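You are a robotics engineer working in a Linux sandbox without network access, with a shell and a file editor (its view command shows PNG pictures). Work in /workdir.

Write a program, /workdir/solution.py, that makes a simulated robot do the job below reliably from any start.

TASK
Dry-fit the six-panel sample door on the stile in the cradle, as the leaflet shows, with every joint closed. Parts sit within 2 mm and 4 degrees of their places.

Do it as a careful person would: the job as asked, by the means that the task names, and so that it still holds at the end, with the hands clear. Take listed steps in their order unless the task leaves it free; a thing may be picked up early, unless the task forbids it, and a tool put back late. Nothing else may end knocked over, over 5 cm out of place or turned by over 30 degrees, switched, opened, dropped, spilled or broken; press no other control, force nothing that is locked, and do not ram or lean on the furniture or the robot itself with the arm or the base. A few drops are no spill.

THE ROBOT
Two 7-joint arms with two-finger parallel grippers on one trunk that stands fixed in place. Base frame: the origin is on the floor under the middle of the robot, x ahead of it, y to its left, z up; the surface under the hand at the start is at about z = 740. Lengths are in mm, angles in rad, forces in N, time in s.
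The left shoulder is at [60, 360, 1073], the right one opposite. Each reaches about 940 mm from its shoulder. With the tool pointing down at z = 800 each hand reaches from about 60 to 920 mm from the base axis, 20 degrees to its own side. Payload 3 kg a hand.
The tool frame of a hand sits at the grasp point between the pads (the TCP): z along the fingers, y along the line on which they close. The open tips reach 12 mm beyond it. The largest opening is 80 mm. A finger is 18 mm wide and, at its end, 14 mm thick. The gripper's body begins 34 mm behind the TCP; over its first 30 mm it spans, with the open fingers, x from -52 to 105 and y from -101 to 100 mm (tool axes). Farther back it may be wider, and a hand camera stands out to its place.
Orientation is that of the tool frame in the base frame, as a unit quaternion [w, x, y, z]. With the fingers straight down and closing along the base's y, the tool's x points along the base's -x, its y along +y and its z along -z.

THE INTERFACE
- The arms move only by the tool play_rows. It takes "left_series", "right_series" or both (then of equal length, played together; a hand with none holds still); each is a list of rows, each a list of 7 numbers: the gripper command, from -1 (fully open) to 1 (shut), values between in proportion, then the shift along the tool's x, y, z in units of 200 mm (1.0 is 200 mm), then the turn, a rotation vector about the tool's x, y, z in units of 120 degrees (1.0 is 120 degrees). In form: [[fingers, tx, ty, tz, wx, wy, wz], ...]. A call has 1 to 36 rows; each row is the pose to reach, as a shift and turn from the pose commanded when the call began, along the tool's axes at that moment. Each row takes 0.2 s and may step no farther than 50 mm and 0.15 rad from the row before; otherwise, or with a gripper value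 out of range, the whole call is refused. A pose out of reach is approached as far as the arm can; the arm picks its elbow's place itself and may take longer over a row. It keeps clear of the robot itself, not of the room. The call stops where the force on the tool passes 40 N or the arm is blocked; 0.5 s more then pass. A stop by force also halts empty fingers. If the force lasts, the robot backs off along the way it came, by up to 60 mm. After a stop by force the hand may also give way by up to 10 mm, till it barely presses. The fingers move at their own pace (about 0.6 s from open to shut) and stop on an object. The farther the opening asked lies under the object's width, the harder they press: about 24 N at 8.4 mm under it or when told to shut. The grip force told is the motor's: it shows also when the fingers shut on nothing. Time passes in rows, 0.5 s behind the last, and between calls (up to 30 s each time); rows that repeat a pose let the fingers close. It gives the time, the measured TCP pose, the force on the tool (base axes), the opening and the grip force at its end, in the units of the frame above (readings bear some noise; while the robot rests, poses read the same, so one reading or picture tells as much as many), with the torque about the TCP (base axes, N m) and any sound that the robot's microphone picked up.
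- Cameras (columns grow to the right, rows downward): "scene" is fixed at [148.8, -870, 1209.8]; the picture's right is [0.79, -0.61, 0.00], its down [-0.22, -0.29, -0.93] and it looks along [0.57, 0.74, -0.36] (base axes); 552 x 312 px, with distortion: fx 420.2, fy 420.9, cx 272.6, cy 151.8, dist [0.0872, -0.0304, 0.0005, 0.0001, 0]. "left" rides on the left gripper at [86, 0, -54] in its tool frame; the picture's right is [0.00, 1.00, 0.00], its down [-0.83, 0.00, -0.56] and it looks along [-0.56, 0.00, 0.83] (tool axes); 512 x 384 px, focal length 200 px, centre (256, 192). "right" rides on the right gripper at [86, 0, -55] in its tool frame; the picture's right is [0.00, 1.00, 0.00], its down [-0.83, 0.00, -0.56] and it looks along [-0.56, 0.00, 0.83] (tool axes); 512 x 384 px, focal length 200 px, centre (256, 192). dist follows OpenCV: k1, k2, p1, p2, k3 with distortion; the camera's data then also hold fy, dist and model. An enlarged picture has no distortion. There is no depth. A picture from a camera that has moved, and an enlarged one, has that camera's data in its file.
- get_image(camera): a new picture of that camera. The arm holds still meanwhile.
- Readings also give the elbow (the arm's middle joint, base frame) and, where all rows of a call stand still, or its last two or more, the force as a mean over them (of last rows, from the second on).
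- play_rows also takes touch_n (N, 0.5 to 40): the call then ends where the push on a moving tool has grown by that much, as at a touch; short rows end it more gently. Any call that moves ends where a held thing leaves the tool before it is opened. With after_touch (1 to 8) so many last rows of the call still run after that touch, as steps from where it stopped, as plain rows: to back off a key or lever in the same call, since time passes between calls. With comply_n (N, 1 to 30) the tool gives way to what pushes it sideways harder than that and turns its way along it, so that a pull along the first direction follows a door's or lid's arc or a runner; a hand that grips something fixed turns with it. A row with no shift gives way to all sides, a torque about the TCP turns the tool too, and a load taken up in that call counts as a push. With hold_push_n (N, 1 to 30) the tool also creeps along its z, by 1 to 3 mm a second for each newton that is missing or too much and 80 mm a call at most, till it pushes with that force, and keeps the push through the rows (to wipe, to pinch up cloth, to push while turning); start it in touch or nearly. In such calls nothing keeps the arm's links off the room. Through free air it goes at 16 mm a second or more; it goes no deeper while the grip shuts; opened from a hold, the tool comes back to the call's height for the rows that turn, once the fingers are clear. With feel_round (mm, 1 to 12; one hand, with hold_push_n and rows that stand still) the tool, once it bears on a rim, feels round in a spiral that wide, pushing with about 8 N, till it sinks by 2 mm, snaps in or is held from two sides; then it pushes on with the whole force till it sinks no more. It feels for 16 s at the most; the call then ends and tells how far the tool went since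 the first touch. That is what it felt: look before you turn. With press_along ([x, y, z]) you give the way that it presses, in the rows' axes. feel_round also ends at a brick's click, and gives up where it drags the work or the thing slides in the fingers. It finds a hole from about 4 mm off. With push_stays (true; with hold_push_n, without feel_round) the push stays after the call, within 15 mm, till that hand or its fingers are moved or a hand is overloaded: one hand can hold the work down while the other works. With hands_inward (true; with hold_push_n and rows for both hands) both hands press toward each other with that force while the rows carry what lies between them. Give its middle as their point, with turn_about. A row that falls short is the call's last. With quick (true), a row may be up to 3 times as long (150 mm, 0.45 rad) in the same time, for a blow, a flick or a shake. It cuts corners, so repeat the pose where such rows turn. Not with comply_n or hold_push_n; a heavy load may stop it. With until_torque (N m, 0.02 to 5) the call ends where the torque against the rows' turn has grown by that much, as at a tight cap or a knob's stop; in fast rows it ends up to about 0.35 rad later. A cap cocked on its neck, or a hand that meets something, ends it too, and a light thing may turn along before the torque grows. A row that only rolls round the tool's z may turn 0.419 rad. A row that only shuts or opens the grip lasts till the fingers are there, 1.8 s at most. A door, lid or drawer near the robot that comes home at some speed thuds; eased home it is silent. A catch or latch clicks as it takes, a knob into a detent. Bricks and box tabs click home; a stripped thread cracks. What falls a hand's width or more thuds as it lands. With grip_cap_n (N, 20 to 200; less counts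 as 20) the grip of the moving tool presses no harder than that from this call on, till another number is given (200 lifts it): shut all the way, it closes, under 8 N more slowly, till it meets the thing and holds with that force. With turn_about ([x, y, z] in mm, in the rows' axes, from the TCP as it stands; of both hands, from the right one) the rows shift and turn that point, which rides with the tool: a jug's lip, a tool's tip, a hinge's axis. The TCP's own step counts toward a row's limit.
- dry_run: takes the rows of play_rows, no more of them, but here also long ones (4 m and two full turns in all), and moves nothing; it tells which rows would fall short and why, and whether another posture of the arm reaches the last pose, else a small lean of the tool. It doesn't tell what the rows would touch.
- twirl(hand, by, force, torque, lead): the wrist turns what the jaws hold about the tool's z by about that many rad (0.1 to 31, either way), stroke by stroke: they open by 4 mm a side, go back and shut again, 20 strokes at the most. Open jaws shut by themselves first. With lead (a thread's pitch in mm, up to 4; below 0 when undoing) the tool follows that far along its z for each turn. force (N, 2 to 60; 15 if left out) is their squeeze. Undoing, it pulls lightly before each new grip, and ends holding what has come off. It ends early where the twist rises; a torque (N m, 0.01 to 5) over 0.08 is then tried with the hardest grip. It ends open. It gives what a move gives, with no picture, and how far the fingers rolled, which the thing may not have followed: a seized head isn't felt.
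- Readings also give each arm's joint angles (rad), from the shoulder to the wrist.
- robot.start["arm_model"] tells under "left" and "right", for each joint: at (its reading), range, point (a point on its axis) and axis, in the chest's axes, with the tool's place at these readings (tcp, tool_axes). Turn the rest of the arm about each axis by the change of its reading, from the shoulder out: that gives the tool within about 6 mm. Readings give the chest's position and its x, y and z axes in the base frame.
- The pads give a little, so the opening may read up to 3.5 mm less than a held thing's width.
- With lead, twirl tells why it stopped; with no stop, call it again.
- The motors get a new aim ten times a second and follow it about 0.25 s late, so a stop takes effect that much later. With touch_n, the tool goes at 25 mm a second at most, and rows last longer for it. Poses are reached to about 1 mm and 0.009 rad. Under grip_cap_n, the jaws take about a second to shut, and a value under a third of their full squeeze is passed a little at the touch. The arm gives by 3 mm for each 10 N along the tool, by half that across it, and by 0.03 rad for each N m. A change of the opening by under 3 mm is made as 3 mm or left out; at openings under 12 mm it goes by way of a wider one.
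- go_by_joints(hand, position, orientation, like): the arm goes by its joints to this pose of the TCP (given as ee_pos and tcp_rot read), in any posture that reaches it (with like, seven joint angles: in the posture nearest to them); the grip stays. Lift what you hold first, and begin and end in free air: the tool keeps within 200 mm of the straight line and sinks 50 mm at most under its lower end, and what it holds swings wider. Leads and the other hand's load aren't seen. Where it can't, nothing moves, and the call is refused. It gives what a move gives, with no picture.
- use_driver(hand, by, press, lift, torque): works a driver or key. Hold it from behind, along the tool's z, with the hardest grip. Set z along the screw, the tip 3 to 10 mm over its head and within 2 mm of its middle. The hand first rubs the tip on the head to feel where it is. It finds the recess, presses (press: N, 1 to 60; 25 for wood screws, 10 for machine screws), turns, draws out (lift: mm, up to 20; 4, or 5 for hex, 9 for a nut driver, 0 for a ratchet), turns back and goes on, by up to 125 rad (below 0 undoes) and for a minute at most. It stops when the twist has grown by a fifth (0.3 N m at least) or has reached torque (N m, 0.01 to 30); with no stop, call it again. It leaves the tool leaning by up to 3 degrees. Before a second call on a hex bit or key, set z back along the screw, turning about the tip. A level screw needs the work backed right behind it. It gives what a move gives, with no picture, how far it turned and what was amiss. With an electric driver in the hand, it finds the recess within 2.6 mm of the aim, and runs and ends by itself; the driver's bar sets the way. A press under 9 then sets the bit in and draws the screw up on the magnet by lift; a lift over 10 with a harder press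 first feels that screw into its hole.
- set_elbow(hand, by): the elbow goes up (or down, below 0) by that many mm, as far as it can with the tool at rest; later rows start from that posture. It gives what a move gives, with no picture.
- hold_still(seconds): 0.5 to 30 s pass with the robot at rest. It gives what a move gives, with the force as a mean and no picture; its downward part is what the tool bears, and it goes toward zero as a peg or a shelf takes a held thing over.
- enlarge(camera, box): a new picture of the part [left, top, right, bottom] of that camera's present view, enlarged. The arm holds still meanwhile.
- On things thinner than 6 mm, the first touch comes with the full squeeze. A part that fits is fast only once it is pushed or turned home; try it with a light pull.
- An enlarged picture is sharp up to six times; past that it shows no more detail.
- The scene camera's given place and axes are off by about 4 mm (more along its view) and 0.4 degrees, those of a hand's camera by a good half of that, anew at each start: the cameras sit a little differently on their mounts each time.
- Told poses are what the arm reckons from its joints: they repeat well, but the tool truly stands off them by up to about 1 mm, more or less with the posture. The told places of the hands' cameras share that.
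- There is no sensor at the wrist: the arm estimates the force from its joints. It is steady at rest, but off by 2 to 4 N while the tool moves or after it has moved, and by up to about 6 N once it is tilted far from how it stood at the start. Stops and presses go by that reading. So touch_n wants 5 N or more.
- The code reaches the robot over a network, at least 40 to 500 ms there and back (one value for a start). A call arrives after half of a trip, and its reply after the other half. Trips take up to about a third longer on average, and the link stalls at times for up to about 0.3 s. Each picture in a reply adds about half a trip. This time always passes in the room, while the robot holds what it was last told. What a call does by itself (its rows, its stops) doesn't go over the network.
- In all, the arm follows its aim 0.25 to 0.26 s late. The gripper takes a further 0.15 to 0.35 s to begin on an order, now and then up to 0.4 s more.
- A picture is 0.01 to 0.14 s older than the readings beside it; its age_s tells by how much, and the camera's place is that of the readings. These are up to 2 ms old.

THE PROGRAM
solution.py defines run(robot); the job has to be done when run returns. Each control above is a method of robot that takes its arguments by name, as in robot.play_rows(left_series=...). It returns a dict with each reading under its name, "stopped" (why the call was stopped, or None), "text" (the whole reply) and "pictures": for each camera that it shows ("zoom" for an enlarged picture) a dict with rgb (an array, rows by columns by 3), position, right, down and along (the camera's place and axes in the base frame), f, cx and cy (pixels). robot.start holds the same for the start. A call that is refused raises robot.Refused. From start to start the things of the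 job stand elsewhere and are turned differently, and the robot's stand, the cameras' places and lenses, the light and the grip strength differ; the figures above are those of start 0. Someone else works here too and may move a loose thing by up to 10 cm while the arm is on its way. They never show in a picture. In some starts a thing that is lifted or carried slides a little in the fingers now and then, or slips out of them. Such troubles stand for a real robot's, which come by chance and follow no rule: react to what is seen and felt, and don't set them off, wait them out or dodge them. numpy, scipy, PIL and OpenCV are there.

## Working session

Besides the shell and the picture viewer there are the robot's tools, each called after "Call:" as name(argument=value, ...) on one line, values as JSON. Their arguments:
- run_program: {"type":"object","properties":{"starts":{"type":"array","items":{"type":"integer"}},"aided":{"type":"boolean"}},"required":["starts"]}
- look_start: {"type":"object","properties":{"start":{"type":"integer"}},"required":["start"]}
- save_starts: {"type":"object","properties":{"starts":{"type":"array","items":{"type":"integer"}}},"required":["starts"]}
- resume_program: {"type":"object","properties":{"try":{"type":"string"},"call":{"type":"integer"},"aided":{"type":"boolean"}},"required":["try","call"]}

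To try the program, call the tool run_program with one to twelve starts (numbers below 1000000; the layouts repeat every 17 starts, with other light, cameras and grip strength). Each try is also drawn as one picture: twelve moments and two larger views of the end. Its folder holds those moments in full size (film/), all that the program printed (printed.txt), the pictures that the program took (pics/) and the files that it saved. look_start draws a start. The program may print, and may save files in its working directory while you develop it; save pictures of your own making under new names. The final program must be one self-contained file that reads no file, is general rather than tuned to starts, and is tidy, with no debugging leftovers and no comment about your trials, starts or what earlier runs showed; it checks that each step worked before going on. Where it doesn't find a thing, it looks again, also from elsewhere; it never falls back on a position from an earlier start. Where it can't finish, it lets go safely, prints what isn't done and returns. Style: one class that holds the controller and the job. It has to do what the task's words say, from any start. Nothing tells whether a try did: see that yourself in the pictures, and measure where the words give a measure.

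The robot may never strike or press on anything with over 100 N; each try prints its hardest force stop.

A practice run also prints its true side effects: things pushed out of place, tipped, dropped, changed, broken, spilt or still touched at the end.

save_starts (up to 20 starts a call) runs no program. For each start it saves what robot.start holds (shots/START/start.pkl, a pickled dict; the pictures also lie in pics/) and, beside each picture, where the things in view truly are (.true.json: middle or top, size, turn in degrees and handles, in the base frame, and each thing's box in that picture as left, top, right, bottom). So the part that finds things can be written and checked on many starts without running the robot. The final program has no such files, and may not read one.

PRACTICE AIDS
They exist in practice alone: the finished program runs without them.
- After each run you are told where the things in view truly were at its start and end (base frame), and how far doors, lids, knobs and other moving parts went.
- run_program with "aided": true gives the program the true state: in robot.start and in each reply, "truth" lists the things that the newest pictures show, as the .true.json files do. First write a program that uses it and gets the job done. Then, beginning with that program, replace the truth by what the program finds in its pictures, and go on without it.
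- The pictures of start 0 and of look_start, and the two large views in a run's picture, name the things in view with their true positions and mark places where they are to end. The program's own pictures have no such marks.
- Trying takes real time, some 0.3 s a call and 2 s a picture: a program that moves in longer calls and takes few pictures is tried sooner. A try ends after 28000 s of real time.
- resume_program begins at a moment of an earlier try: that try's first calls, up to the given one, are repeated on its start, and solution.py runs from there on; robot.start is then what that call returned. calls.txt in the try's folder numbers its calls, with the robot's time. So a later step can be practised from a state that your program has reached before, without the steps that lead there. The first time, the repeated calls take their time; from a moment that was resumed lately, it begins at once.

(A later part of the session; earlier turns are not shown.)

```bash
cd /workdir/dev; cat p5_find.py
```

```text
# ---------------------------------------------------------------- finding things

def camera_mount(pictures, gap):
    """The camera's pose in the tool frame, from where the fingers stand in its pictures."""
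    mount = inv(pictures[0].tool) @ pictures[0].pose
    views = [Record(**{**vars(p), "pose": mount, "screens": []}) for p in pictures]
    fingers = [make_thing("finger", side @ shift(y=gap / 2)) for side in (np.eye(4), MIRROR["left"])]
    lasting = cv2.GaussianBlur(np.median([p.tone[..., 1] for p in pictures], 0).astype(np.float32) / TONES, (0, 0), 1)
    errors = np.array(list(itertools.product(np.arange(-7, 7.1, 0.5), repeat=3)))
    match = -0.005 * (errors ** 2).sum(1)
    for finger in fingers:
        ends = [apply(finger.pose, finger.shape.at + k * finger.shape.along) for k in (0, 1)]
        across = 1.5 * unit(project(views[0], ends[1])[0] - project(views[0], ends[0])[0])[:, ::-1] * (1, -1)
        spots = project(views[0], ends[0] - errors[:, None])[0]
        match += np.log(np.minimum(abs(sample(lasting, spots + across) - sample(lasting, spots - across)), 0.4).mean(1))
    tried = []
    for _ in range(4):
        error = errors[match.argmax()]
        match[length(errors - error) < 2] = -np.inf
        for view in views:
            view.pose = frame(p=error) @ mount
        fit([mover(views, 2, 0.2, [np.eye(4)] * len(views))], fingers, [], views, (0.8, 0.6, 0.5, 0.4, 0.4))
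        tried.append((sum(edge_support(f, [], views, 0.3)[1].sum() for f in fingers), views[0].pose))
    return max(tried, key=lambda t: t[0])[1]


def sight_lines(picture):
    """The directions to both ends of each straight edge in a picture."""
    greys = [np.clip((picture.tone @ mix / TONES - 3.9) * 140, 0, 255).astype(np.uint8) for mix in np.float32([(1, 0, 0), (-0.5, 1, 0.5)])]
    ends = np.concatenate([cv2.createLineSegmentDetector(scale=1.0).detect(grey)[0] for grey in greys]).reshape(-1, 2, 2)
    ends = ends[length(ends[:, 1] - ends[:, 0]) > 12]
    rays = unit(np.dstack([(ends - picture.centre) / picture.f, np.ones((len(ends), 2))])) @ picture.pose[:3, :3].T
    eye = picture.pose[:3, 3]
    return rays[~hidden(eye, eye + 200 * rays.mean(1), [], picture.screens)]


def edges_in_space(pictures, table):
    """Straight edges on and over the table, as pairs of ends, on which three or more pictures agree."""
    rays = [sight_lines(p) for p in pictures]
    eyes = [p.pose[:3, 3] for p in pictures]
    normals = [unit(np.cross(r[:, 0], r[:, 1])) for r in rays]
    edges = []
    for i, (own, eye) in enumerate(zip(rays, eyes)):
        matches = []
        for j in np.argsort(length(np.array(eyes) - eye))[1:9]:
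            depth = ((normals[j] @ (eyes[j] - eye)) / (own @ normals[j].T + 1e-9)).transpose(0, 2, 1)
            height = eye[2] + depth * own[:, None, :, 2] - table
            slant = np.sqrt(np.maximum(1 - (normals[i] @ normals[j].T) ** 2, 0))
            a, b = np.nonzero(((depth > 60) & (depth < 700) & (height > -8) & (height < 280)).all(2) & (slant > 0.15))
            seen = eye - eyes[j] + depth[a, b, :, None] * own[a]
            middle, half = rays[j][b].mean(1), np.diff(rays[j][b], axis=1)[:, 0] / 2
            ahead = (seen * middle[:, None]).sum(2) / (middle ** 2).sum(1)[:, None]
            start, end = ((seen * half[:, None]).sum(2) / (half ** 2).sum(1)[:, None] / ahead).T
            shared = np.minimum(end, 1) - np.maximum(start, -1)
            good = (end > start) & (shared > 0.6 * np.minimum(end - start, 2)) & (shared > 0.25 * np.maximum(end - start, 2))
            matches.append(np.c_[a, 0 * a + j, slant[a, b], depth[a, b]][good])
        matches = np.concatenate(matches)
        for k in np.unique(matches[:, 0]):
            _, view, slant, *depths = matches[matches[:, 0] == k].T
            depths = np.transpose(depths)
            off = abs(depths[:, None] - depths).mean(2) / np.hypot(1 / slant, 1 / slant[:, None])
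            agree = np.exp(-(off / 0.9) ** 2)
            votes = sum(agree[:, view == j].max(1) for j in np.unique(view))
            if votes.max() > 1.8:
                weights = agree[votes.argmax()] * slant ** 2
                edges.append(eye + (weights @ depths / weights.sum())[:, None] * own[int(k)])
    return np.reshape(edges, (-1, 2, 3))


def line_frames(lines):
    """Frames in the middle of lines, x along them and y level."""
    along = unit(lines[:, 1] - lines[:, 0])
    level = unit(np.where(abs(along[:, 2:]) > 0.99, np.cross(along, (1, 0, 0)), np.cross(UP, along)))
    return frame(np.stack([along, level, np.cross(along, level)], 2), lines.mean(1))


def anchors(edges):
    """The distinct long edges as frames with their lengths; once more for each slant in which a parallel edge lies."""
    sizes = length(edges[:, 1] - edges[:, 0])
    kept = []
    for k in np.argsort(-sizes)[:np.sum(sizes > 22)]:
        ends = edges[kept]
        if not kept or np.minimum(length(ends - edges[k]).max(1), length(ends - edges[k, ::-1]).max(1)).min() > 2.5:
            kept.append(k)
    frames, sizes = line_frames(edges[kept]), sizes[kept]
    out = []
    for T, size in zip(frames, sizes):
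        others = inv(T) @ frames
        x, y, z = others[:, :3, 3].T
        beside = (abs(others[:, 0, 0]) > 0.997) & (abs(x) < 0.3 * size) & (abs(np.hypot(y, z) - 40) < 23)
        slants = [0.0] if abs(T[2, 0]) < 0.99 else []
        for slant in np.degrees(np.arctan2(z, y))[beside][np.argsort(abs(sizes - size)[beside])][:4]:
            if all(abs((slant - s + 45) % 90 - 45) > 3 for s in slants):
                slants.append(slant)
        out += [(T @ turn(0, slant), size) for slant in slants]
    return np.array([T for T, _ in out]).reshape(-1, 4, 4), np.array([size for _, size in out])


def guesses(kind, frames, sizes, match, things, table, count):
    """The poses, with one edge on an anchor, in which a shape best explains the edges in space."""
    shape, poses = SHAPES[kind], []
    quarters = frame(rot(0, rad([0, 90, 180, 270])))
    for own, size in zip(line_frames(shape.lines), length(shape.lines[:, 1] - shape.lines[:, 0])):
        for low, high, side in ((0.8, 1.1, 0), (0.3, 0.97, -1), (0.3, 0.97, 1)):
            use = (sizes > low * size) & (sizes < high * size + 2)
            slid = frames[use] @ frame(p=np.outer(side * (size - sizes[use]) / 2, (1, 0, 0)))
            poses.append((slid[:, None] @ quarters @ inv(own)).reshape(-1, 4, 4))
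    poses = np.concatenate(poses)
    lowest = (poses[:, 2, :3] @ shape.corners.T).min(1) + poses[:, 2, 3] - table
    poses = poses[(abs(lowest) < 6) & (poses[:, 2, 2] > 0.999) if kind in FIXTURES else (lowest > -5) & (lowest < 50)]
    if kind == "leaflet":
        poses = poses[(poses[:, 0, 1] > 0.8) & (poses[:, 0, 3] > 800)]   # at the back, facing the robot
    for stride, keep in ((len(shape.at) // 24, 2000), (2, 300)):
        found = match(apply(poses, shape.at[::stride]), shape.along[::stride] @ np.swapaxes(poses[:, :3, :3], 1, 2))
        on_top = (shape.normals[::stride] @ poses[:, 2, :3].T).max(1).T > 0.6
        score = np.where(on_top, found - 0.3, 0.4 * found) @ shape.span[::stride]
        if stride == 2:
            gap = clearance(solid(poses, shape.boxes), solid_of(things))
            afloat = (gap > 4) & (apply(poses, shape.corners)[..., 2].min(1) > table + 6)
            score = np.where(gap < -3, -np.inf, score * np.where(afloat, 0.7, 1))
        poses = poses[np.argsort(-score)[:keep]]
    best = []
    probes = block(*zip(shape.low, shape.high))
    for pose in poses:
        corners = apply(pose, probes)
        if len(best) < count and all(length(corners[:, None] - apply(b, probes)).min(1).max() > 4 for b in best):
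            best.append(pose)
    return best


def evidence(thing, things, pictures):
    """How well the pictures bear a thing out: the net length of its edges that they show, and the share."""
    due, found = edge_support(thing, things, pictures)
    weight = thing.shape.span * np.minimum(due, 3) / 3
    shown = np.minimum(1.3 * found / np.maximum(due, 1), 1)
    return weight @ (shown - (0.42 if thing.kind in FIXTURES else 0.5)), weight @ shown / max(weight.sum(), 1)


def best_way_round(thing, things, pictures):
    """Turns a thing end for end or over if its grooves, mortises or marks show that way."""
    turns = [np.eye(4)]
    for half_turn in (turn(axis, 180) for axis in range(3) if thing.kind not in FIXTURES):
        if not any(np.allclose(half_turn, t @ f) for t in turns for f in thing.shape.flips):
            turns.append(half_turn)
    others = [t for t in things if t is not thing]
    scores = [evidence(make_thing(thing.kind, thing.pose @ t), others, pictures) for t in turns]
    best = max(range(len(turns)), key=scores.__getitem__)
    thing.pose = thing.pose @ turns[best]
    return scores[best]


def slider(thing, pivot):
    """The mover of a thing that slides and turns in the x-z plane of pivot, and hardly leaves it."""
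    return mover([thing], (2, 0.5, 2), (0.6, 2, 0.6), [pivot])


def lying(thing):
    """The pivot of a thing that slides on the table."""
    return frame(rot(0, np.pi / 2), thing.pose[:3, 3])


def locate(thing, things, pictures, pivot, moves=()):
    """Fits a thing where it is or, if that is borne out clearly better, after one of the moves; gives the share borne out."""
    others, grip = [t for t in things if t is not thing], inv(thing.pose) @ pivot

    def tried(pose):
        trial = make_thing(thing.kind, pose)
        rough_fit(slider(trial, pose @ grip), [trial], others, pictures)
        fit([slider(trial, trial.pose @ grip)], [trial], others, pictures)
        trial.score, trial.share = evidence(trial, others, pictures)
        return trial

    best = tried(thing.pose)
    for stage, enough in (("near", 0.9), ("twin", 0.95), ("far", 0.8), ("near", 0.9)):
        if best.share < enough:
            poses = {"near": [move @ best.pose for move in slides(best.pose @ grip, (-3, 0, 3), (-3, 0, 3), (0,))],
                     "twin": [best.pose @ twin for twin in thing.shape.twins],
                     "far": [move @ best.pose for move in moves]}[stage]
            rival = max(map(tried, poses), key=lambda t: t.score, default=best)
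            if rival.score > best.score + (3 if stage == "near" else 8 + 0.15 * abs(best.score)):
                best = rival
    thing.pose = best.pose
    return best.share


def groove_signs(rail, things, pictures):
    """For both edges of a rail: above 0 as far as the pictures show a groove in it, below 0 as far as they show none."""
    signs, others = np.zeros(2), [t for t in things if t is not rail]
    for k, side in enumerate((-1, 1)):
        x = side * rail.shape.high[0]
        lips = [((x, y, -58), (x, y, 58), (side, 0, 0)) for y in (-GROOVE, GROOVE)]
        probe = Record(pose=rail.pose, shape=make_shape([block(1, 1, 1)], marks=lips))
        for picture in pictures:
            index = seen_samples(picture, probe, others)
            if len(index) > 4:
                strength, offset, scale, pull = edge_offsets(picture, probe, index, 0.7)
                found = np.clip(strength / 0.02 - 0.4, 0, 1) * (abs(offset) < np.maximum(1.2, 0.6 * scale))
                signs[k] += np.clip(abs(pull @ rail.pose[:3, 1]) * GROOVE - 2, 0, 3) @ (found - 0.55) / len(probe.shape.at)
    return signs


def nearest(pictures, thing, count=7):
    """The pictures that show the most of a thing."""
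    points = apply(thing.pose, thing.shape.at[::5])

    def worth(picture):
        pixels, depth = project(picture, points)
        return -(in_frame(picture, pixels) * (pixels[:, 1] < 0.85 * picture.size[1])
                 / length(points - picture.pose[:3, 3])).sum()
    return sorted(pictures, key=worth)[:count]


def edge_matcher(edges):
    """A function that tells how well points with directions lie on the edges."""
    def cell(points):
        return ((points / 2).astype(np.int32) * np.int32([1, 701, 701 * 997])).sum(-1) % len(owners)

    ways = edges[:, 1] - edges[:, 0]
    counts, directions = length(ways).astype(int) + 1, unit(ways)
    on_edges = np.concatenate([np.linspace(a, b, n) for (a, b), n in zip(edges, counts)])
    owners = np.full(16_777_213, -1, np.int16)
    for offset in sorted(itertools.product((-2, 0, 2), repeat=3), key=length, reverse=True):
        owners[cell(on_edges + offset)] = np.repeat(np.arange(len(edges)), counts)

    def match(points, along):
        owner = owners[cell(points)]
        near, out = owner >= 0, np.zeros(owner.shape)
        way = directions[owner[near]]
        distance = length(np.cross(points[near] - edges[owner[near], 0], way))
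        out[near] = np.clip(1.4 - distance / 2.2, 0, 1) * (abs((way * along[near]).sum(-1)) > 0.98)
        return out
    return match


def unexplained(edges, things):
    """The edges that don't lie on any of the things."""
    points = np.linspace(edges[:, 0], edges[:, 1], 5, axis=1)
    for thing in things:
        inside = depth_in(thing.shape.planes, apply(inv(thing.pose), points.reshape(-1, 3))) > -2
        points = points[inside.reshape(-1, 5).sum(1) < 4]
    return points[:, ::4]


def adjust(things, pictures, fixed=(), reaches=(2, 1.5, 1, 0.7)):
    """Fits things and cameras together."""
    movers = [mover([t], 2, 1) for t in things if t not in fixed] + [mover([p], 0.4, 0.06) for p in pictures]
    for hand in {p.hand for p in pictures}:
        own = [p for p in pictures if p.hand == hand]
        movers.append(mover(own, 0.4, 0.2, [p.tool for p in own]))
    fit(movers, things, things, pictures, reaches)


def slot_guesses(kind, holder, things, pictures):
    """The places along each slot of the holder where the pictures show most of a panel's upper outline."""
    shape, out = SHAPES[kind], []
    half, top = shape.high[0], shape.high[2]
    outline = np.r_[along_line(np.array([-half, 0, top]), np.array([half, 0, top]), UP, UP)[:, :6],
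                    *[along_line(np.array([x, 0, -8]), np.array([x, 0, top]), UP, UP)[:, :6] for x in (-half, half) * 3]]
    places = np.arange(half - 120, 120 - half, 1.5)
    slid = (outline + places[:, None, None] * np.eye(6)[0]).reshape(-1, 6)
    for y in SLOTS:
        probe = Record(pose=holder.pose @ shift(0, y, top - 6), shape=Record(at=slid[:, :3], along=slid[:, 3:]))
        score = 0
        for picture in nearest(pictures, holder):
            points = apply(probe.pose, probe.shape.at)
            seen = in_frame(picture, project(picture, points)[0]) & ~hidden(picture.pose[:3, 3], points, things, picture.screens)
            score += seen * (np.clip(edge_offsets(picture, probe, np.arange(len(slid)), 1)[0] / 0.03, 0, 1) - 0.3)
        score = score.reshape(len(places), -1).sum(1)
        for _ in range(2):
            out.append(probe.pose @ shift(places[score.argmax()]))
            score[abs(places - places[score.argmax()]) < 10] = -np.inf
    return out


def find_things(pictures, known, earlier, table):
    """Adds to the known things what else the pictures show; earlier things are tried where they were."""
    things, tried, doubtful = list(known), [], []

    def lacking(kind):
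        return sum(t.kind == kind for t in things) < STOCK[kind]

    def wanted(thing):
        return lacking(thing.kind) and clearance(solid_of([thing]), solid_of(things)) > -3

    def search(edges, kinds, least):
        """Takes in what is borne out by at least that share among the edges that are left."""
        edges = unexplained(edges, things)
        match, frames, pool = edge_matcher(edges), anchors(edges), []
        for kind in filter(lacking, kinds):
            poses = [t.pose for t in earlier if t.kind == kind] + guesses(kind, *frames, match, things, table, 8 * STOCK[kind])
            for holder in (t for t in things if t.kind == "panel holder" and kind.endswith("panel")):
                poses += slot_guesses(kind, holder, things, pictures)
            for pose in poses:
                if not any(k == kind and abs(pose - T).max() < 0.5 for k, T in tried):
                    thing = make_thing(kind, pose)
                    thing.score = match(apply(pose, thing.shape.at), thing.shape.along @ pose[:3, :3].T) @ thing.shape.span
                    thing.judged = None
                    pool.append(thing)
        while pool:
            best = max(pool, key=lambda t: t.score)
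            if not wanted(best):
                pool.remove(best)
            elif best.judged == len(things):
                pool.remove(best)
                sure = best.share > least or best.kind in FIXTURES and best.score > 350
                (things if best.score > 30 and sure else doubtful).append(best)
            else:
                tried.append((best.kind, best.pose))
                judge(best, best.judged is None)

    def judge(thing, fresh=False):
        views = nearest(pictures, thing)
        if fresh:
            rivals = [make_thing(thing.kind, thing.pose @ twin) for twin in (np.eye(4), *thing.shape.twins)]
            for rival in rivals:
                fit([mover([rival], 3, 2)], [rival], things, views, (4, 3, 2, 1) if thing.shape.high[0] > 80 else (2.5, 1.5, 0.8))
            thing.pose = max(rivals, key=lambda rival: best_way_round(rival, things, views)).pose
        thing.score, thing.share = evidence(thing, things, views)
        thing.judged = len(things)

    if not known:
        search(edges_in_space(pictures, table), ("stile",) + FIXTURES, 0.6)
        adjust(things, pictures)
        things, tried, doubtful = [t for t in things if np.greater(evidence(t, things, nearest(pictures, t)), (500, 0.76)).any()], [], []
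    edges = edges_in_space(pictures, table)
    while any(map(lacking, STOCK)):
        count = len(things)
        search(edges, STOCK, 0.76)
        if len(things) == count:
            doubtful = [t for t in doubtful if t.share > 0.55 and wanted(t)]
            for thing in doubtful:
                judge(thing)
            for thing in sorted(doubtful, key=lambda t: -t.score):
                if thing.score > 30 and thing.share > (0.6 if len(things) == count else 0.68) and wanted(thing):
                    things.append(thing)
            if len(things) == count:
                break
    adjust(things, pictures, known)
    return things
```

```bash
cd /workdir/dev; cat p6_motion.py p7_look.py
```

```text
class Mishap(Exception):
    """A step went otherwise than planned; the robot takes stock, near spot if one is given, before it goes on."""

    def __init__(self, text, spot=None):
        super().__init__(text)
        self.spot = spot


class DoorFitter:
    PARKED = np.array([-0.45, -0.25, 0, 2.2, 0, 1.1, -0.3])

    def __init__(self, robot):
        self.robot = robot
        self.readings = dict(robot.start)
        self.random = np.random.default_rng(0)
        self.bias = dict.fromkeys(HANDS, np.eye(4))   # from the told pose of each tool to the one seen
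        self.aim = {hand: self.tool(hand) for hand in HANDS}
        self.opening = dict.fromkeys(HANDS, 80.0)
        self.held = {}          # hand: (thing, its pose in the tool frame)
        self.mount = {}         # hand: its camera's pose in the tool frame
        self.things = []
        self.fitted = {}        # place: thing
        self.behind = None      # the parts that the door would put out of reach
        self.stirred = []       # spots where things may have been shifted
        self.tolerance = 0      # the highest cost of a grasp that is taken
        self.impasses = 0       # how often no way was found since the last part went in
        self.fumbles = 0        # mishaps since the last part was picked up
        self.table = 740.0
        self.floor_space = None

    # ------------------------------------------------------------ moving

    def call(self, name, **arguments):
        reply = getattr(self.robot, name)(**arguments)
        self.readings.update(reply)
        for hand, (thing, grip) in list(self.held.items()):
            thing.pose = self.tool(hand) @ grip
            if self.gap(hand) < 3:
                del self.held[hand]
                self.things.remove(thing)
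                raise Mishap(f"the {thing.kind} slipped out of the {hand} hand", thing.pose[:3, 3])
        return reply

    def tool(self, hand):
        w, x, y, z = self.readings[f"{hand}_tcp_rot"]
        return self.bias[hand] @ frame(Rotation.from_quat([x, y, z, w]).as_matrix(), self.readings[f"{hand}_ee_pos"])

    def joints(self, hand):
        return np.array(self.readings[f"{hand}_joint angles"])

    def gap(self, hand):
        return self.readings[f"{hand}_finger_gap"]

    def move(self, hand, *poses, step=25, rest=0, **options):
        """Moves the tool in straight lines through poses; tells whether it got there unstopped."""
        path = [self.aim[hand]]
        for pose in poses:
            distance, angle = apart(path[-1], pose)
            count = int(max(distance / step, angle / min(6, step / 2))) + 1
            path += [between(path[-1], pose, (k + 1) / count) for k in range(count)]
        path = path[1:] + path[-1:] * rest
        for first in range(0, len(path), 36):
            part = path[first:first + 36]
            rows = [[1 - self.opening[hand] / 40, *to_twist(inv(self.aim[hand]) @ T) / np.repeat([200, rad(120)], 3)]
                    for T in part]
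            stopped = self.call("play_rows", **{f"{hand}_series": np.array(rows).tolist()}, **options)["stopped"]
            self.aim[hand] = self.tool(hand) if stopped or "hold_push_n" in options else part[-1]
            if stopped:
                return False
        return True

    def glide(self, hand, *poses, step=25, **options):
        """A move that should meet nothing."""
        for _ in range(2):
            if not self.move(hand, *poses, step=step, **options):
                raise Mishap(f"the {hand} hand met something")
            if np.less(apart(self.tool(hand), poses[-1]), (2.5, 1.5)).all():
                return
            self.aim[hand], poses = self.tool(hand), poses[-1:]
        raise Mishap(f"the {hand} hand fell short")

    def settle(self, hand, pose, within=0.2):
        """Brings the measured pose of a free tool to pose."""
        for _ in range(3):
            if np.less(apart(self.tool(hand), pose), (within, within / 2)).all():
                return
            if not self.move(hand, pose @ inv(self.tool(hand)) @ self.aim[hand], step=5, rest=1):
                raise Mishap(f"the {hand} hand met something")

    def set_fingers(self, hand, opening):
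        if opening != self.opening[hand]:
            self.opening[hand] = opening
            self.move(hand, self.aim[hand], rest=4)

    def limb(self, hand, q=None):
        """The arm, its hand and its load as a solid."""
        q = self.joints(hand) if q is None else q
        tool = link_poses(hand, q)[2]
        load = [solid(tool @ grip, thing.shape.boxes) for h, (thing, grip) in self.held.items() if h == hand]
        return join(arm_solid(hand, q), solid(tool, hand_boxes(self.gap(hand))), *load)

    def room(self, *without):
        """The table and all that lies on it as a solid."""
        without += tuple(thing for thing, _ in self.held.values())
        return join(solid(shift(z=self.table), np.array([[(480, -900, -60), (1400, 1000, 0)]], float)),
                    solid_of(t for t in self.things if t not in without))

    def route(self, hand, goal):
        """Postures that lead to goal through free air, keeping a load over the table where that can be done."""
        start, around = self.joints(hand), join(self.room(), self.limb(OTHER[hand]))
        ends = np.array([start, goal])
        margins = np.minimum(clearance(self.limb(hand, ends), around) - 1, 14)

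        def free(q):
            near = abs(q[:, None] - ends).max(2) * 80 + margins
            return (clearance(self.limb(hand, q), around) > np.minimum(near.min(1), 14)) & (
                link_poses(hand, q)[2][:, 0, 3] > 250)

        def way(a, b):
            return np.linspace(a, b, int(abs(b - a) @ (30, 30, 20, 20, 12, 12, 10)) + 2)

        def cost(q):
            tools = link_poses(hand, q)[2]
            at = (tools @ self.held[hand][1] if hand in self.held else tools)[..., :3, 3]
            risk = np.clip(590 - at[..., 0], 0, 60) / 6 + np.maximum(at[..., 2] - 1000, 0) / 100 if hand in self.held else 0
            return length(np.diff(q, axis=-2)).sum(-1) + (length(np.diff(at, axis=-2)) * (1 + risk + 0 * at[..., 0])[..., 1:]).sum(-1) / 300

        drawn_back = [shift(z=up) @ link_poses(hand, ends)[2] @ shift(z=-back) for up, back in ((0, 80), (80, 0), (160, 60))]
        q, strains = postures(hand, np.array(drawn_back))
        away = length(q - ends[:, None]) + np.where(np.isfinite(strains), 0, np.inf)
        nodes = np.r_[ends, q[(away == away.min(2, keepdims=True)) & (away < 1.5)]]
        for spread in (0.2, 0.4, 0.4, 0.7, 1.0):
            share = self.random.random((60, 1))
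            more = start + share * (goal - start) + self.random.normal(0, spread, (60, 7))
            nodes = np.r_[nodes, more[np.isfinite(strain(more)) & free(more)][:25]]
            costs = cost(np.linspace(nodes[:, None], nodes[None], 7, axis=2)) + 0.5
            passed = set()
            while True:
                total, before = dijkstra(costs, indices=0, return_predecessors=True)
                if np.isinf(total[1]):
                    break
                path = [1]
                while path[0]:
                    path.insert(0, before[path[0]])
                for leg in set(zip(path, path[1:])) - passed:
                    if not free(way(*nodes[list(leg)])).all():
                        costs[leg] = np.inf
                        break
                    passed.add(leg)
                else:
                    return nodes[path[1:]]
        return []

    def travel(self, hand, goal, needed=True):
        """Goes by the joints to a posture, in legs short enough to be followed as planned; tells whether there was a way."""
        if abs(goal - self.joints(hand)).max() < 0.03:
            return True
        self.set_bias(hand, np.eye(4))
        route = self.route(hand, goal)
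        if needed and not len(route):
            raise Mishap(f"no free way for the {hand} arm")
        for node in route:
            start = self.joints(hand)
            for q in np.linspace(start, node, int(abs(node - start) @ (1, 1, 0.7, 0.7, 0.5, 0.6, 0.1) / 1.3) + 2)[1:]:
                poses = link_poses(hand, np.linspace(self.joints(hand), q, 9))[2]
                x, y, z, w = Rotation.from_matrix(poses[-1, :3, :3]).as_quat().tolist()
                try:
                    stopped = self.call("go_by_joints", hand=hand, position=poses[-1, :3, 3].tolist(),
                                        orientation=[w, x, y, z], like=q.tolist())["stopped"]
                    self.aim[hand] = poses[-1]
                except self.robot.Refused:
                    stopped = not self.move(hand, *poses[1:], step=20)
                if stopped:
                    raise Mishap(f"the {hand} arm was stopped on its way")
        return len(route) > 0

    def set_bias(self, hand, bias):
        self.aim[hand], self.bias[hand] = bias @ inv(self.bias[hand]) @ self.aim[hand], bias

    def back_off(self, hand):
        """Draws a hand out from among the things: a load goes up, empty fingers go straight back."""
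        for _ in range(4):
            self.aim[hand] = self.tool(hand)
            if clearance(self.limb(hand), self.room()) > 10:
                return
            self.move(hand, shift(z=35) @ self.aim[hand] if hand in self.held else self.aim[hand] @ shift(z=-35), step=5)

    def park(self, hand):
        self.travel(hand, self.PARKED)

    def reach(self, hand, paths, around):
        """For tool paths (path, pose, 4, 4): the best postures along each, and their cost (inf where there are none)."""
        best, costs = np.zeros(paths.shape[:2] + (7,)), np.full(len(paths), np.inf)
        use = np.flatnonzero(within_reach(hand, paths).all(1))
        for part in np.array_split(use, len(use) // 150 + 1):
            q, cost = postures(hand, paths[part])
            cost = cost.max(1) + 4 * np.maximum(abs(np.diff(q[..., [1, 3, 4, 5]], axis=1)) - 0.35, 0).sum((1, 3))
            order, rows = np.argsort(cost, 1)[:, :12:3], np.arange(len(part))
            q, cost = np.swapaxes(q, 1, 2)[rows[:, None], order], cost[rows[:, None], order]
            ok = np.isfinite(cost)
            cost[ok] += np.where(clearance(arm_solid(hand, q[ok]), around, 12).min(1) < 10, np.inf, 0)
            best[part], costs[part] = q[rows, cost.argmin(1)], cost.min(1)
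        return best, costs

    # ------------------------------------------------------------ looking

    def picture(self, hand):
        """The hand camera's view at twice its resolution, from four enlarged quarters."""
        self.set_bias(hand, np.eye(4))
        self.call("hold_still", seconds=0.5)
        whole = self.call("get_image", camera=hand)["pictures"][hand]
        rows, columns = whole["rgb"].shape[:2]
        rgb = cv2.resize(whole["rgb"], None, fx=2, fy=2, interpolation=cv2.INTER_CUBIC).astype(np.float32)
        for left, top in itertools.product((0, columns // 2), (0, rows // 2)):
            zoom = self.call("enlarge", camera=hand, box=[left, top, left + columns // 2, top + rows // 2])["pictures"]["zoom"]
            fine = cv2.resize(zoom["rgb"], (columns, rows)).astype(np.float32)
            coarse = rgb[2 * top:2 * top + rows, 2 * left:2 * left + columns]
            weight = np.where(np.maximum(fine, coarse) < 240, np.float32(1), np.float32(0.01))
            gain = np.divide(*[cv2.blur(cv2.blur(image * weight, (61, 61)), (61, 61)) + 0.01 for image in (coarse, fine)])
            coarse[:] = np.where(fine < 248, fine * gain, np.maximum(fine * gain, coarse))
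        tool = self.tool(hand)
        told = frame(Rotation.from_matrix(np.c_[whole["right"], whole["down"], whole["along"]]).as_matrix(), whole["position"])
        picture = make_picture(rgb, tool @ self.mount[hand] if hand in self.mount else told,
                               2 * whole["f"], (2 * whole["cx"], 2 * whole["cy"]),
                               [(tool, hand_boxes(self.gap(hand))[:7])] + self.screens(OTHER[hand]))
        picture.hand, picture.tool = hand, tool
        return picture

    def screens(self, hand):
        forearm, wrist, _ = link_poses(hand, self.joints(hand))
        return [(forearm, FOREARM_BOXES), (wrist, WRIST_BOXES), (self.tool(hand), hand_boxes(self.gap(hand)))]

    def view(self, target, eyes, costs, hands=HANDS, avoid=()):
        """A picture of target, in a list, from the best of the eyes; an empty list if no free hand gets there."""
        sight = unit(target - eyes)
        right = unit(np.cross(sight, np.where(abs(sight[:, :1]) > 0.7, -UP, (1, 0, 0))))
        cameras = frame(np.stack([right, np.cross(sight, right), sight], 2), eyes)
        options = np.array(list(itertools.product(range(-180, 180, 30), (-10, 0, -25))))
        tools = (cameras[:, None] @ np.array([turn(2, roll) @ turn(0, tip) @ inv(CAMERA) for roll, tip in options])).reshape(-1, 4, 4)
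        costs = np.add.outer(costs, abs(options - (0, -10)) @ (0.004, 0.02)).ravel()
        use = np.flatnonzero(clearance(solid(tools, hand_boxes(80)), join(self.room(), *avoid)) >= 20)
        choices = []
        for hand in (h for h in hands if h not in self.held and len(use)):
            busy = [self.limb(OTHER[hand])] if OTHER[hand] in self.held else []
            q, cost = self.reach(hand, tools[use, None], join(self.room(), *avoid, *busy))
            cost += costs[use] + 0.1 * length(q[:, 0] - self.joints(hand))
            cost[clearance(solid(tools[use], hand_boxes(80)), join(NOTHING, *busy)) < 20] = np.inf
            choices.append((cost.min(), hand, q[cost.argmin(), 0]))
        cost, hand, q = min(choices, key=lambda c: c[0], default=(np.inf, None, None))
        if np.isinf(cost):
            return []
        if OTHER[hand] not in self.held:
            self.park(OTHER[hand])
        self.set_fingers(hand, 80)
        return [self.picture(hand)] if self.travel(hand, q, needed=False) else []

    def view_towards(self, target, bearing, slope, distance, points=None, **options):
        """A picture of target looking about along bearing and down by slope (degrees), with points in sight."""
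        tries = np.array(list(itertools.product((0, -25, 25, -50, 50), (0, 20), (0, 60))))
        eyes = target - (rot(2, rad(bearing + tries[:, 0])) @ rot(1, rad(slope + tries[:, 1])))[:, :, 0] * (distance + tries[:, 2:])
        costs = abs(tries) @ (0.02, 0.03, 0.01)
        if points is not None:
            screens = [screen for hand in self.held for screen in self.screens(hand)]
            costs += [6 * hidden(eye, points, [], screens).mean() for eye in eyes]
        return self.view(target, eyes, costs, **options)

    def sweep(self, offset):
        """Pictures of the whole table, from a zigzag above it."""
        pictures = []
        for hand, places in (("right", range(-565, 0, 85)), ("left", range(30, 750, 85))):
            taken = []
            for k, y in enumerate(places):
                x = (590, 720, 850)[(k + offset) % 3]
                eyes = np.array([(x, y, self.table + height) for height in (330, 360, 390)])
                taken += self.view(np.array([0.7 * x + 220, y, self.table]), eyes, (0, 0.6, 1.2), [hand])
            if hand not in self.mount:
                self.mount[hand] = camera_mount(taken, self.gap(hand))
                for picture in taken:
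                    picture.pose = picture.tool @ self.mount[hand]
            pictures += taken
        return pictures

    def circle(self, spot):
        """Pictures of one spot of the table from above."""
        target = np.array([spot[0], spot[1], self.table])
        return [picture for x, y in ((-130, -70), (-50, -120), (30, -30), (-90, 10), (0, 110), (-140, 90)) for picture in
                self.view(target, target + [(x - back, y, 270 + up) for back in (0, 50) for up in (0, 50, 100)], np.arange(6) / 3)]

    def loose(self):
        """The parts that are neither in the door nor in a hand."""
        taken = [*self.fitted.values(), *[thing for thing, _ in self.held.values()]]
        return [t for t in self.things if t.kind not in FIXTURES and t not in taken]

    def lacking(self):
        return [kind for kind, stock in STOCK.items() if sum(t.kind == kind for t in self.things) < stock]

    def borne_out(self, thing, pictures):
        """Whether a thing is still about where it was, as far as the pictures tell; follows small moves of loose things."""
        if edge_support(thing, self.things, pictures)[0].clip(0, 2).mean() < 0.3:
            return True
        if thing in self.loose() or thing.kind.endswith("holder"):
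            return locate(thing, self.things, pictures, lying(thing)) > (0.5 if thing.kind in FIXTURES else 0.66)
        others = [t for t in self.things if t is not thing]
        return thing.kind.split()[-1] != "rail" or locate(make_thing(thing.kind, thing.pose), others, pictures, thing.pose) > 0.5

    def survey(self, spot=None):
        """Finds all that is not where it was last seen, looking round spot first, then over the whole table."""
        pictures, lost = [], []
        for attempt in range(spot is None, 4):
            pictures += self.sweep(attempt - 1) if attempt else self.circle(spot)
            for thing in list(self.things):
                if not self.borne_out(thing, nearest(pictures, thing)):
                    self.things.remove(thing)
                    self.fitted = {place: t for place, t in self.fitted.items() if t is not thing}
                    lost.append(thing)
            if self.lacking():
                self.things = find_things(pictures, self.things, lost, self.table)
            if not set(self.lacking()) - {"leaflet"}:
                break
        for thing in (t for t in self.things if t.kind.endswith("rail")):
            thing.grooves += groove_signs(thing, self.things, nearest(pictures, thing))
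        self.behind = None

    def observe(self, thing, pictures, pivot, moves, landmarks):
        """Finds a part in new pictures, and by the landmarks where the hands truly stand; gives the share borne out."""
        tools, carriers = {hand: Record(pose=self.tool(hand)) for hand in HANDS}, []
        for picture in pictures:
            members = [picture]
            if apart(picture.tool, self.tool(picture.hand))[0] < 0.5:
                members += [tools[picture.hand], *self.held.get(picture.hand, ())[:1]]
            carriers.append(mover(members, 0.8, 0.15, [picture.tool] * len(members)))
        landmarks = [t for t in landmarks if t is not thing]
        for carrier in carriers:
            rough_fit(carrier, landmarks, self.things, pictures)
        before = thing.pose
        share = locate(thing, self.things, pictures, pivot, moves)
        if share > SURE:
            door = [t for t in self.fitted.values() if t is not thing]
            movers = [slider(thing, thing.pose @ inv(before) @ pivot), mover(door, 0.3, (0.01, 0.01, 0.1))]
            fit(carriers + movers, landmarks + [thing], self.things, pictures, (1, 0.8, 0.6, 0.5, 0.5))
            if thing.kind.endswith("rail"):
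                thing.grooves += groove_signs(thing, self.things, pictures)
        else:
            thing.pose = before
        for hand in HANDS:
            self.set_bias(hand, tools[hand].pose @ inv(self.tool(hand)) @ self.bias[hand])
        self.note_grips()
        return share

    def note_grips(self):
        self.held = {hand: (thing, inv(self.tool(hand)) @ thing.pose) for hand, (thing, _) in self.held.items()}

    def track(self, thing, pictures, pivot, landmarks=(), far=True):
        """Finds a part that may have slid in the x-z plane of pivot."""
        landmarks = landmarks or [t for t in self.things if t.kind in FIXTURES and t.kind != "leaflet"]
        for steps, angles in [((0, -7, 7), (0, -8, 8))] + far * [((0, -9, 9, -18, 18), (0, -9, 9, -18, 18, -28, 28, -40, 40))]:
            if self.observe(thing, pictures, pivot, slides(pivot, steps, steps, angles), landmarks) > SURE:
                return
        raise Mishap(f"the {thing.kind} is not where it should be", thing.pose[:3, 3])

    def sort_rails(self):
        """Names the two narrow rails, and turns the rails with one groove, as their edges show."""
        rails = [t for t in self.things if t.kind.endswith("rail") and t not in self.fitted.values()]
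        for kinds, plain in ((("bottom rail",), 0), (("top rail", "frieze rail"), 1)):
            group = [t for t in rails if t.kind in kinds]
            if any(t.kind == kinds[0] for t in group):
                chosen = min(group, key=lambda t: t.grooves.min())
                for thing in group:
                    thing.kind = kinds[thing is not chosen]
                    thing.shape = SHAPES[thing.kind]
                if chosen.grooves.argmin() != plain:
                    chosen.pose, chosen.grooves = chosen.pose @ turn(2, 180), chosen.grooves[::-1].copy()
        self.note_grips()

    def examine(self, thing):
        """Close looks at a rail's edges or a stile's ends, which tell which way round it lies."""
        x = thing.pose[:3, 0]
        bearing, pictures = np.degrees(np.arctan2(x[1], x[0])), []
        for side in (-1, 1):
            if thing.kind == "stile":
                pictures += self.view_towards(thing.pose[:3, 3] + 150 * side * x, 0, 55, 210)
            else:
                pictures += self.view_towards(thing.pose[:3, 3], bearing + 90 + 90 * side, 40, 180)
        thing.examined = True
        if pictures:
            self.track(thing, pictures, lying(thing), far=False)
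            if thing.kind == "stile":
                best_way_round(thing, self.things, pictures)
```

```bash
cd /workdir/dev; cat p8_plan.py
```

```text
    # ------------------------------------------------------------ planning

    @property
    def door(self):
        return self.fitted.get(BASE, self.fitted[CRADLE]).pose

    def seat(self, place):
        return self.door @ place.seat

    def ghost(self):
        """The space that the finished door will take."""
        return solid(self.door, DOOR_BOX)

    def station(self, hand, grasps, pose, rise, around):
        """The grasps with the cost of taking or leaving a part at pose, straight up or down over rise.

        Their postures q are those of the hand drawn back, at the part and risen with it.
        """
        meet, tool = pose @ grasps.meet, pose @ grasps.tool
        use = np.flatnonzero(np.isfinite(grasps.cost) & (meet[:, 2, 2] < 0.3) & within_reach(hand, meet))
        gap = clearance(solid(meet[use], hand_boxes(grasps.opening[use], BACK)), around, 6)
        for height in np.arange(12, rise + 12, 20):
            use, gap = use[gap > 1.5], gap[gap > 1.5]
            gap = np.minimum(gap, clearance(solid(shift(z=height) @ meet[use], hand_boxes(grasps.width[use])), around, 6))
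        use, gap = use[gap > 1.5], gap[gap > 1.5]
        q, cost = self.reach(hand, np.stack([meet @ shift(z=-BACK), meet, shift(z=rise) @ meet], 1)[use], around)
        out = pick_from(grasps, use)
        out.cost, out.q, out.pose = out.cost + cost + 3 / gap, q, np.broadcast_to(pose, tool.shape)[use]
        return pick_from(out, np.isfinite(cost))

    def pickings(self, thing, around, lean=0, pose=None):
        """For each hand, the grasps by which it can lift a part."""
        pose = thing.pose if pose is None else pose
        gaps = clearance(solid(frame(p=np.outer((0, 4, 10, 20, 35, 50, RISE), UP)) @ pose, thing.shape.boxes), around)
        grasps = pick_from(grasps_of(thing.kind, lean), slice(None if gaps.min() > min(gaps[0], 0) - 1.5 else 0))
        if lean:
            grasps = pick_from(grasps, (grasps.width < 31) & ((pose @ grasps.meet)[:, 0, 2] > (pose @ grasps.tool)[:, 0, 2] + 0.1))
        picks = {hand: self.station(hand, grasps, pose, RISE, around) for hand in HANDS}
        return {hand: pick_from(p, p.cost < self.tolerance) for hand, p in picks.items()}

    def fittings(self, hand, grasps, place, around, flips):
        """The grasps with which a hand can put a part in its place, each with the lowest pose of release."""
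        found = []
        for flip in flips:
            left = Record(meet=grasps.tool, tool=grasps.tool, width=grasps.width, opening=grasps.width + PLAY,
                          cost=grasps.cost.copy(), index=np.arange(len(grasps.cost)))
            for height in place.releases:
                fits = self.station(hand, left, shift(z=height) @ self.seat(place) @ flip, place.entry + OVER - height, around)
                fits.cost += (height / 70) ** 2 + (height > place.releases[0]) / 4 + 8 * (height > 95)
                left.cost[fits.index] = np.inf
                found.append(fits)
        return stack(found)

    def meeting(self, giver, thing, give, take):
        """Cost and postures for a hand-over between two grasps: the giver's, and the taker's drawn back."""
        taker, middle = OTHER[giver], (give[:3, 3] + take[:3, 3]) / 2
        ease = sum(TURNS @ tool[:3, 2] @ apply(MIRROR[hand], np.array([0.55, 0.75, -0.35])) for hand, tool in ((giver, give), (taker, take)))
        turns = frame(TURNS[np.argsort(-ease)[:50]]) @ frame(p=-middle)
        spots = block((590, 650), 60, (150, 230)) + (self.door[0, 3] - 820, 0, self.table)
        poses, around = (frame(p=spots)[:, None] @ turns).reshape(-1, 4, 4), self.room(thing)
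        both = join(solid(poses, thing.shape.boxes), *[solid(poses @ tool, hand_boxes(70, BACK)) for tool in (give, take)])
        poses = poses[clearance(both, around, 20) > 18]
        qs, cost = [], (poses[:, 2, 3] - self.table) / 300
        for hand, tool in ((giver, give), (taker, take)):
            q, more = self.reach(hand, np.stack([poses @ tool, poses @ tool @ shift(z=-BACK)], 1), around)
            qs.append(q)
            cost += more
        for k in np.argsort(cost)[:min(12, np.isfinite(cost).sum())]:
            arms = [arm_solid(hand, q[k]) for hand, q in zip((giver, taker), qs)]
            limbs = [join(arm, solid(poses[k] @ tool, hand_boxes(70, BACK))) for arm, tool in zip(arms, (give, take))]
            part = solid(poses[k], thing.shape.boxes)
            if min(clearance(arm[:, None], join(limb, part)).min() for arm, limb in zip(arms, limbs[::-1])) > 12:
                return cost[k], qs[0][k, 0], qs[1][k, 1]
        return np.inf, None, None

    def plan(self, thing, place, starts):
        """The cheapest way from one of the starts (for each hand, grasps) to the place, with up to two hand-overs.

        Returns the hand and grasp to begin with and either the fitting or the first hand-over; None if there is no way.
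        """
        around, flips, every = self.room(thing), thing.shape.flips, grasps_of(thing.kind)
        starts = {hand: best_few(grasps, 90, self.random) for hand, grasps in starts.items() if len(grasps.cost)}
        best = Record(cost=np.inf)

        @functools.cache
        def ends(hand):
            fits = self.fittings(hand, every, place, around, flips[:1])
            return best_few(stack([Record(tool=f @ fits.tool, width=fits.width, cost=fits.cost) for f in flips]), 130, self.random)

        for hand, grasps in starts.items():
            fits = self.fittings(hand, grasps, place, around, flips)
            if len(fits.cost) and fits.cost.min() < best.cost:
                fit_ = pick_from(fits, fits.cost.argmin())
                best = Record(cost=fit_.cost, hand=hand, grasp=pick_from(grasps, fit_.index), fitting=fit_)
        for passes in (1, 2):
            for hand, grasps in starts.items():
                if best.cost < grasps.cost.min() + 4.5 * passes or not len(ends(hand if passes == 2 else OTHER[hand]).cost):
                    continue
                takers = ends(OTHER[hand])
                if passes == 2:
                    takers = best_few(every, 150, self.random)
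                    takers.cost = takers.cost + (passing_costs(takers, ends(hand)) + ends(hand).cost).min(1) + 1
                costs = grasps.cost[:, None] + passing_costs(grasps, takers) + takers.cost
                for _ in range(10):
                    i, j = np.unravel_index(costs.argmin(), costs.shape)
                    if costs[i, j] + 1.5 >= best.cost:
                        break
                    cost, *postures_ = self.meeting(hand, thing, grasps.tool[i], takers.tool[j])
                    if costs[i, j] + cost < best.cost:
                        best = Record(cost=costs[i, j] + cost, hand=hand, grasp=pick_from(grasps, i), fitting=None,
                                      taker=pick_from(takers, j), postures=postures_, passes=passes)
                    costs[i] += 0.3
                    costs[:, j] += 0.3
                    costs[i, j] = np.inf
        return best if np.isfinite(best.cost) else None

    def resting(self, hand, thing, grasp, shun=NOTHING):
        """Where the hand can lay a part down with a grasp: clear of the rest, and within reach once the door stands."""
        count, shape, (low, high) = 9000, thing.shape, self.floor_space
        faces = [turn(0, 90), turn(0, -90)]
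        faces += [turn(1, 90), turn(1, -90)] if thing.kind.endswith("rail") else [np.eye(4), turn(0, 180)]
        yaws = self.random.normal(np.pi * self.random.integers(2, size=count), 0.1 if thing.kind == "stile" else 3)
        poses = self.door @ frame(rot(2, yaws)) @ self.random.choice(faces, count)
        poses[:, :3, 3] = np.c_[self.random.uniform(low, high, (count, 2)), np.zeros(count)]
        corners = apply(poses, shape.corners)
        poses[:, 2, 3] = self.table - corners[..., 2].min(1)
        poses = poses[((corners[..., :2] > low - 10) & (corners[..., :2] < high + 10)).all((1, 2))]
        bodies = solid(poses, shape.boxes)
        gap = clearance(bodies, join(solid_of(t for t in self.things if t is not thing), self.ghost()), 60)
        use = (gap > 12) & (clearance(bodies, shun) > 15)
        poses, gap = poses[use], gap[use]
        before_door = np.clip(170 - abs(apply(inv(self.door), poses[:, :3, 3])[:, 1]), 0, 30) / 30
        turned = 3 - np.einsum("nij,ij->n", poses[:, :3, :3], thing.pose[:3, :3])
        grasps = pick_from(pick_from(grasp, None), np.zeros(len(poses), int))
        grasps.meet, grasps.opening = grasps.tool, grasps.width + PLAY
        grasps.cost = (60 / gap + before_door + length(poses[:, :3, 3] - thing.pose[:3, 3]) / 500
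                       + turned * shape.high.max() / 200 + np.maximum(poses[:, 2, 3] - self.table - 13, 0) ** 2 / 8)
        spots = self.station(hand, grasps, poses, RISE, join(self.room(thing), self.ghost()))
        return pick_from(spots, spots.cost.argmin()) if len(spots.cost) else None

    def grasp_held(self, hand):
        thing, grip = self.held[hand]
        return Record(meet=inv(grip), tool=inv(grip), width=thing.gripped, opening=thing.gripped + PLAY, cost=0.0)

    def dragging(self, thing, good, without=()):
        """A way to slide a part under the fingertips to a pose that is good, or None."""
        shape, middle, around = thing.shape, thing.pose[:3, 3], self.room(thing, *without)
        ways = np.array([np.array([(0, 0, 0), bend, (x, y, 0)]) @ self.door[:3, :3].T for x in range(-390, 391, 30)
                         for y in range(-200, 21, 20) for bend in ((x, 0, 0), (x / 2, y / 2, 0)) if x or y])
        ways = ways[np.argsort(length(np.diff(ways, axis=1)).sum(1), kind="stable")]
        moves, ends = frame(p=waypoints(ways)), (middle + ways[:, 2])[:, :2]
        low, high = self.floor_space
        use = np.flatnonzero(((ends > low) & (ends < np.maximum(high, middle[:2]) + 25)).all(1))
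        for other in (t for t in self.things if t is not thing and t not in without):
            gaps = clearance(solid(moves[use] @ thing.pose, shape.boxes), solid_of([other]), 10)
            use = use[(gaps.min(1) > np.minimum(gaps[:, 0] - 1.5, 5)) & (gaps[:, -1] > 5)]
        top = middle + UP * (shape.high / np.maximum(abs(thing.pose[2, :3]), 1e-6)).min()
        along, flat = thing.pose[:3, shape.high.argmax()], laid_flat(thing, self.table)
        across, pitches = unit(np.cross(along, UP)), np.arange(-48, 49, 8)
        for k in itertools.islice((k for k in use if good(moves[k, -1] @ flat)), 8):
            heading = unit(ways[k, 2])
            leads = [0] + [np.sign(along @ heading) * (shape.high.max() - 32)] * int(abs(along @ heading) > 0.95)
            for (opening, yaws), lead in itertools.product(((20, (0, -22, 22)), (0, (-45, 45, -70, 70, 90))), leads):
                tips = fingertip_poses(top + lead * along - 4 * across * (across @ heading), along, pitches, yaws)
                paths = np.concatenate([shift(z=40)[None], moves[k, [0, 3, 6, 9, 13, 16, 19]]]) @ tips[:, None]
                paths = paths[clearance(solid(paths, hand_boxes(opening)), around, 6).min(1) > 3]
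                hand, q, best = self.handier(paths, around, 2 * (1 - paths[:, 0, 2, 2] ** 2))
                if hand:
                    return Record(hand=hand, posture=q[0], tips=paths[best, 1], opening=opening, corners=ways[k])
        return None

    def handier(self, paths, around, costs=0):
        """The hand that follows one of the tool paths most easily, its postures and that path's index."""
        best = np.inf, None, None, None
        for hand in (h for h in HANDS if h not in self.held and len(paths)):
            q, cost = self.reach(hand, paths, around)
            k = (cost + costs).argmin()
            best = min(best, ((cost + costs)[k], hand, q[k], k), key=lambda b: b[0])
        return best[1:]
```

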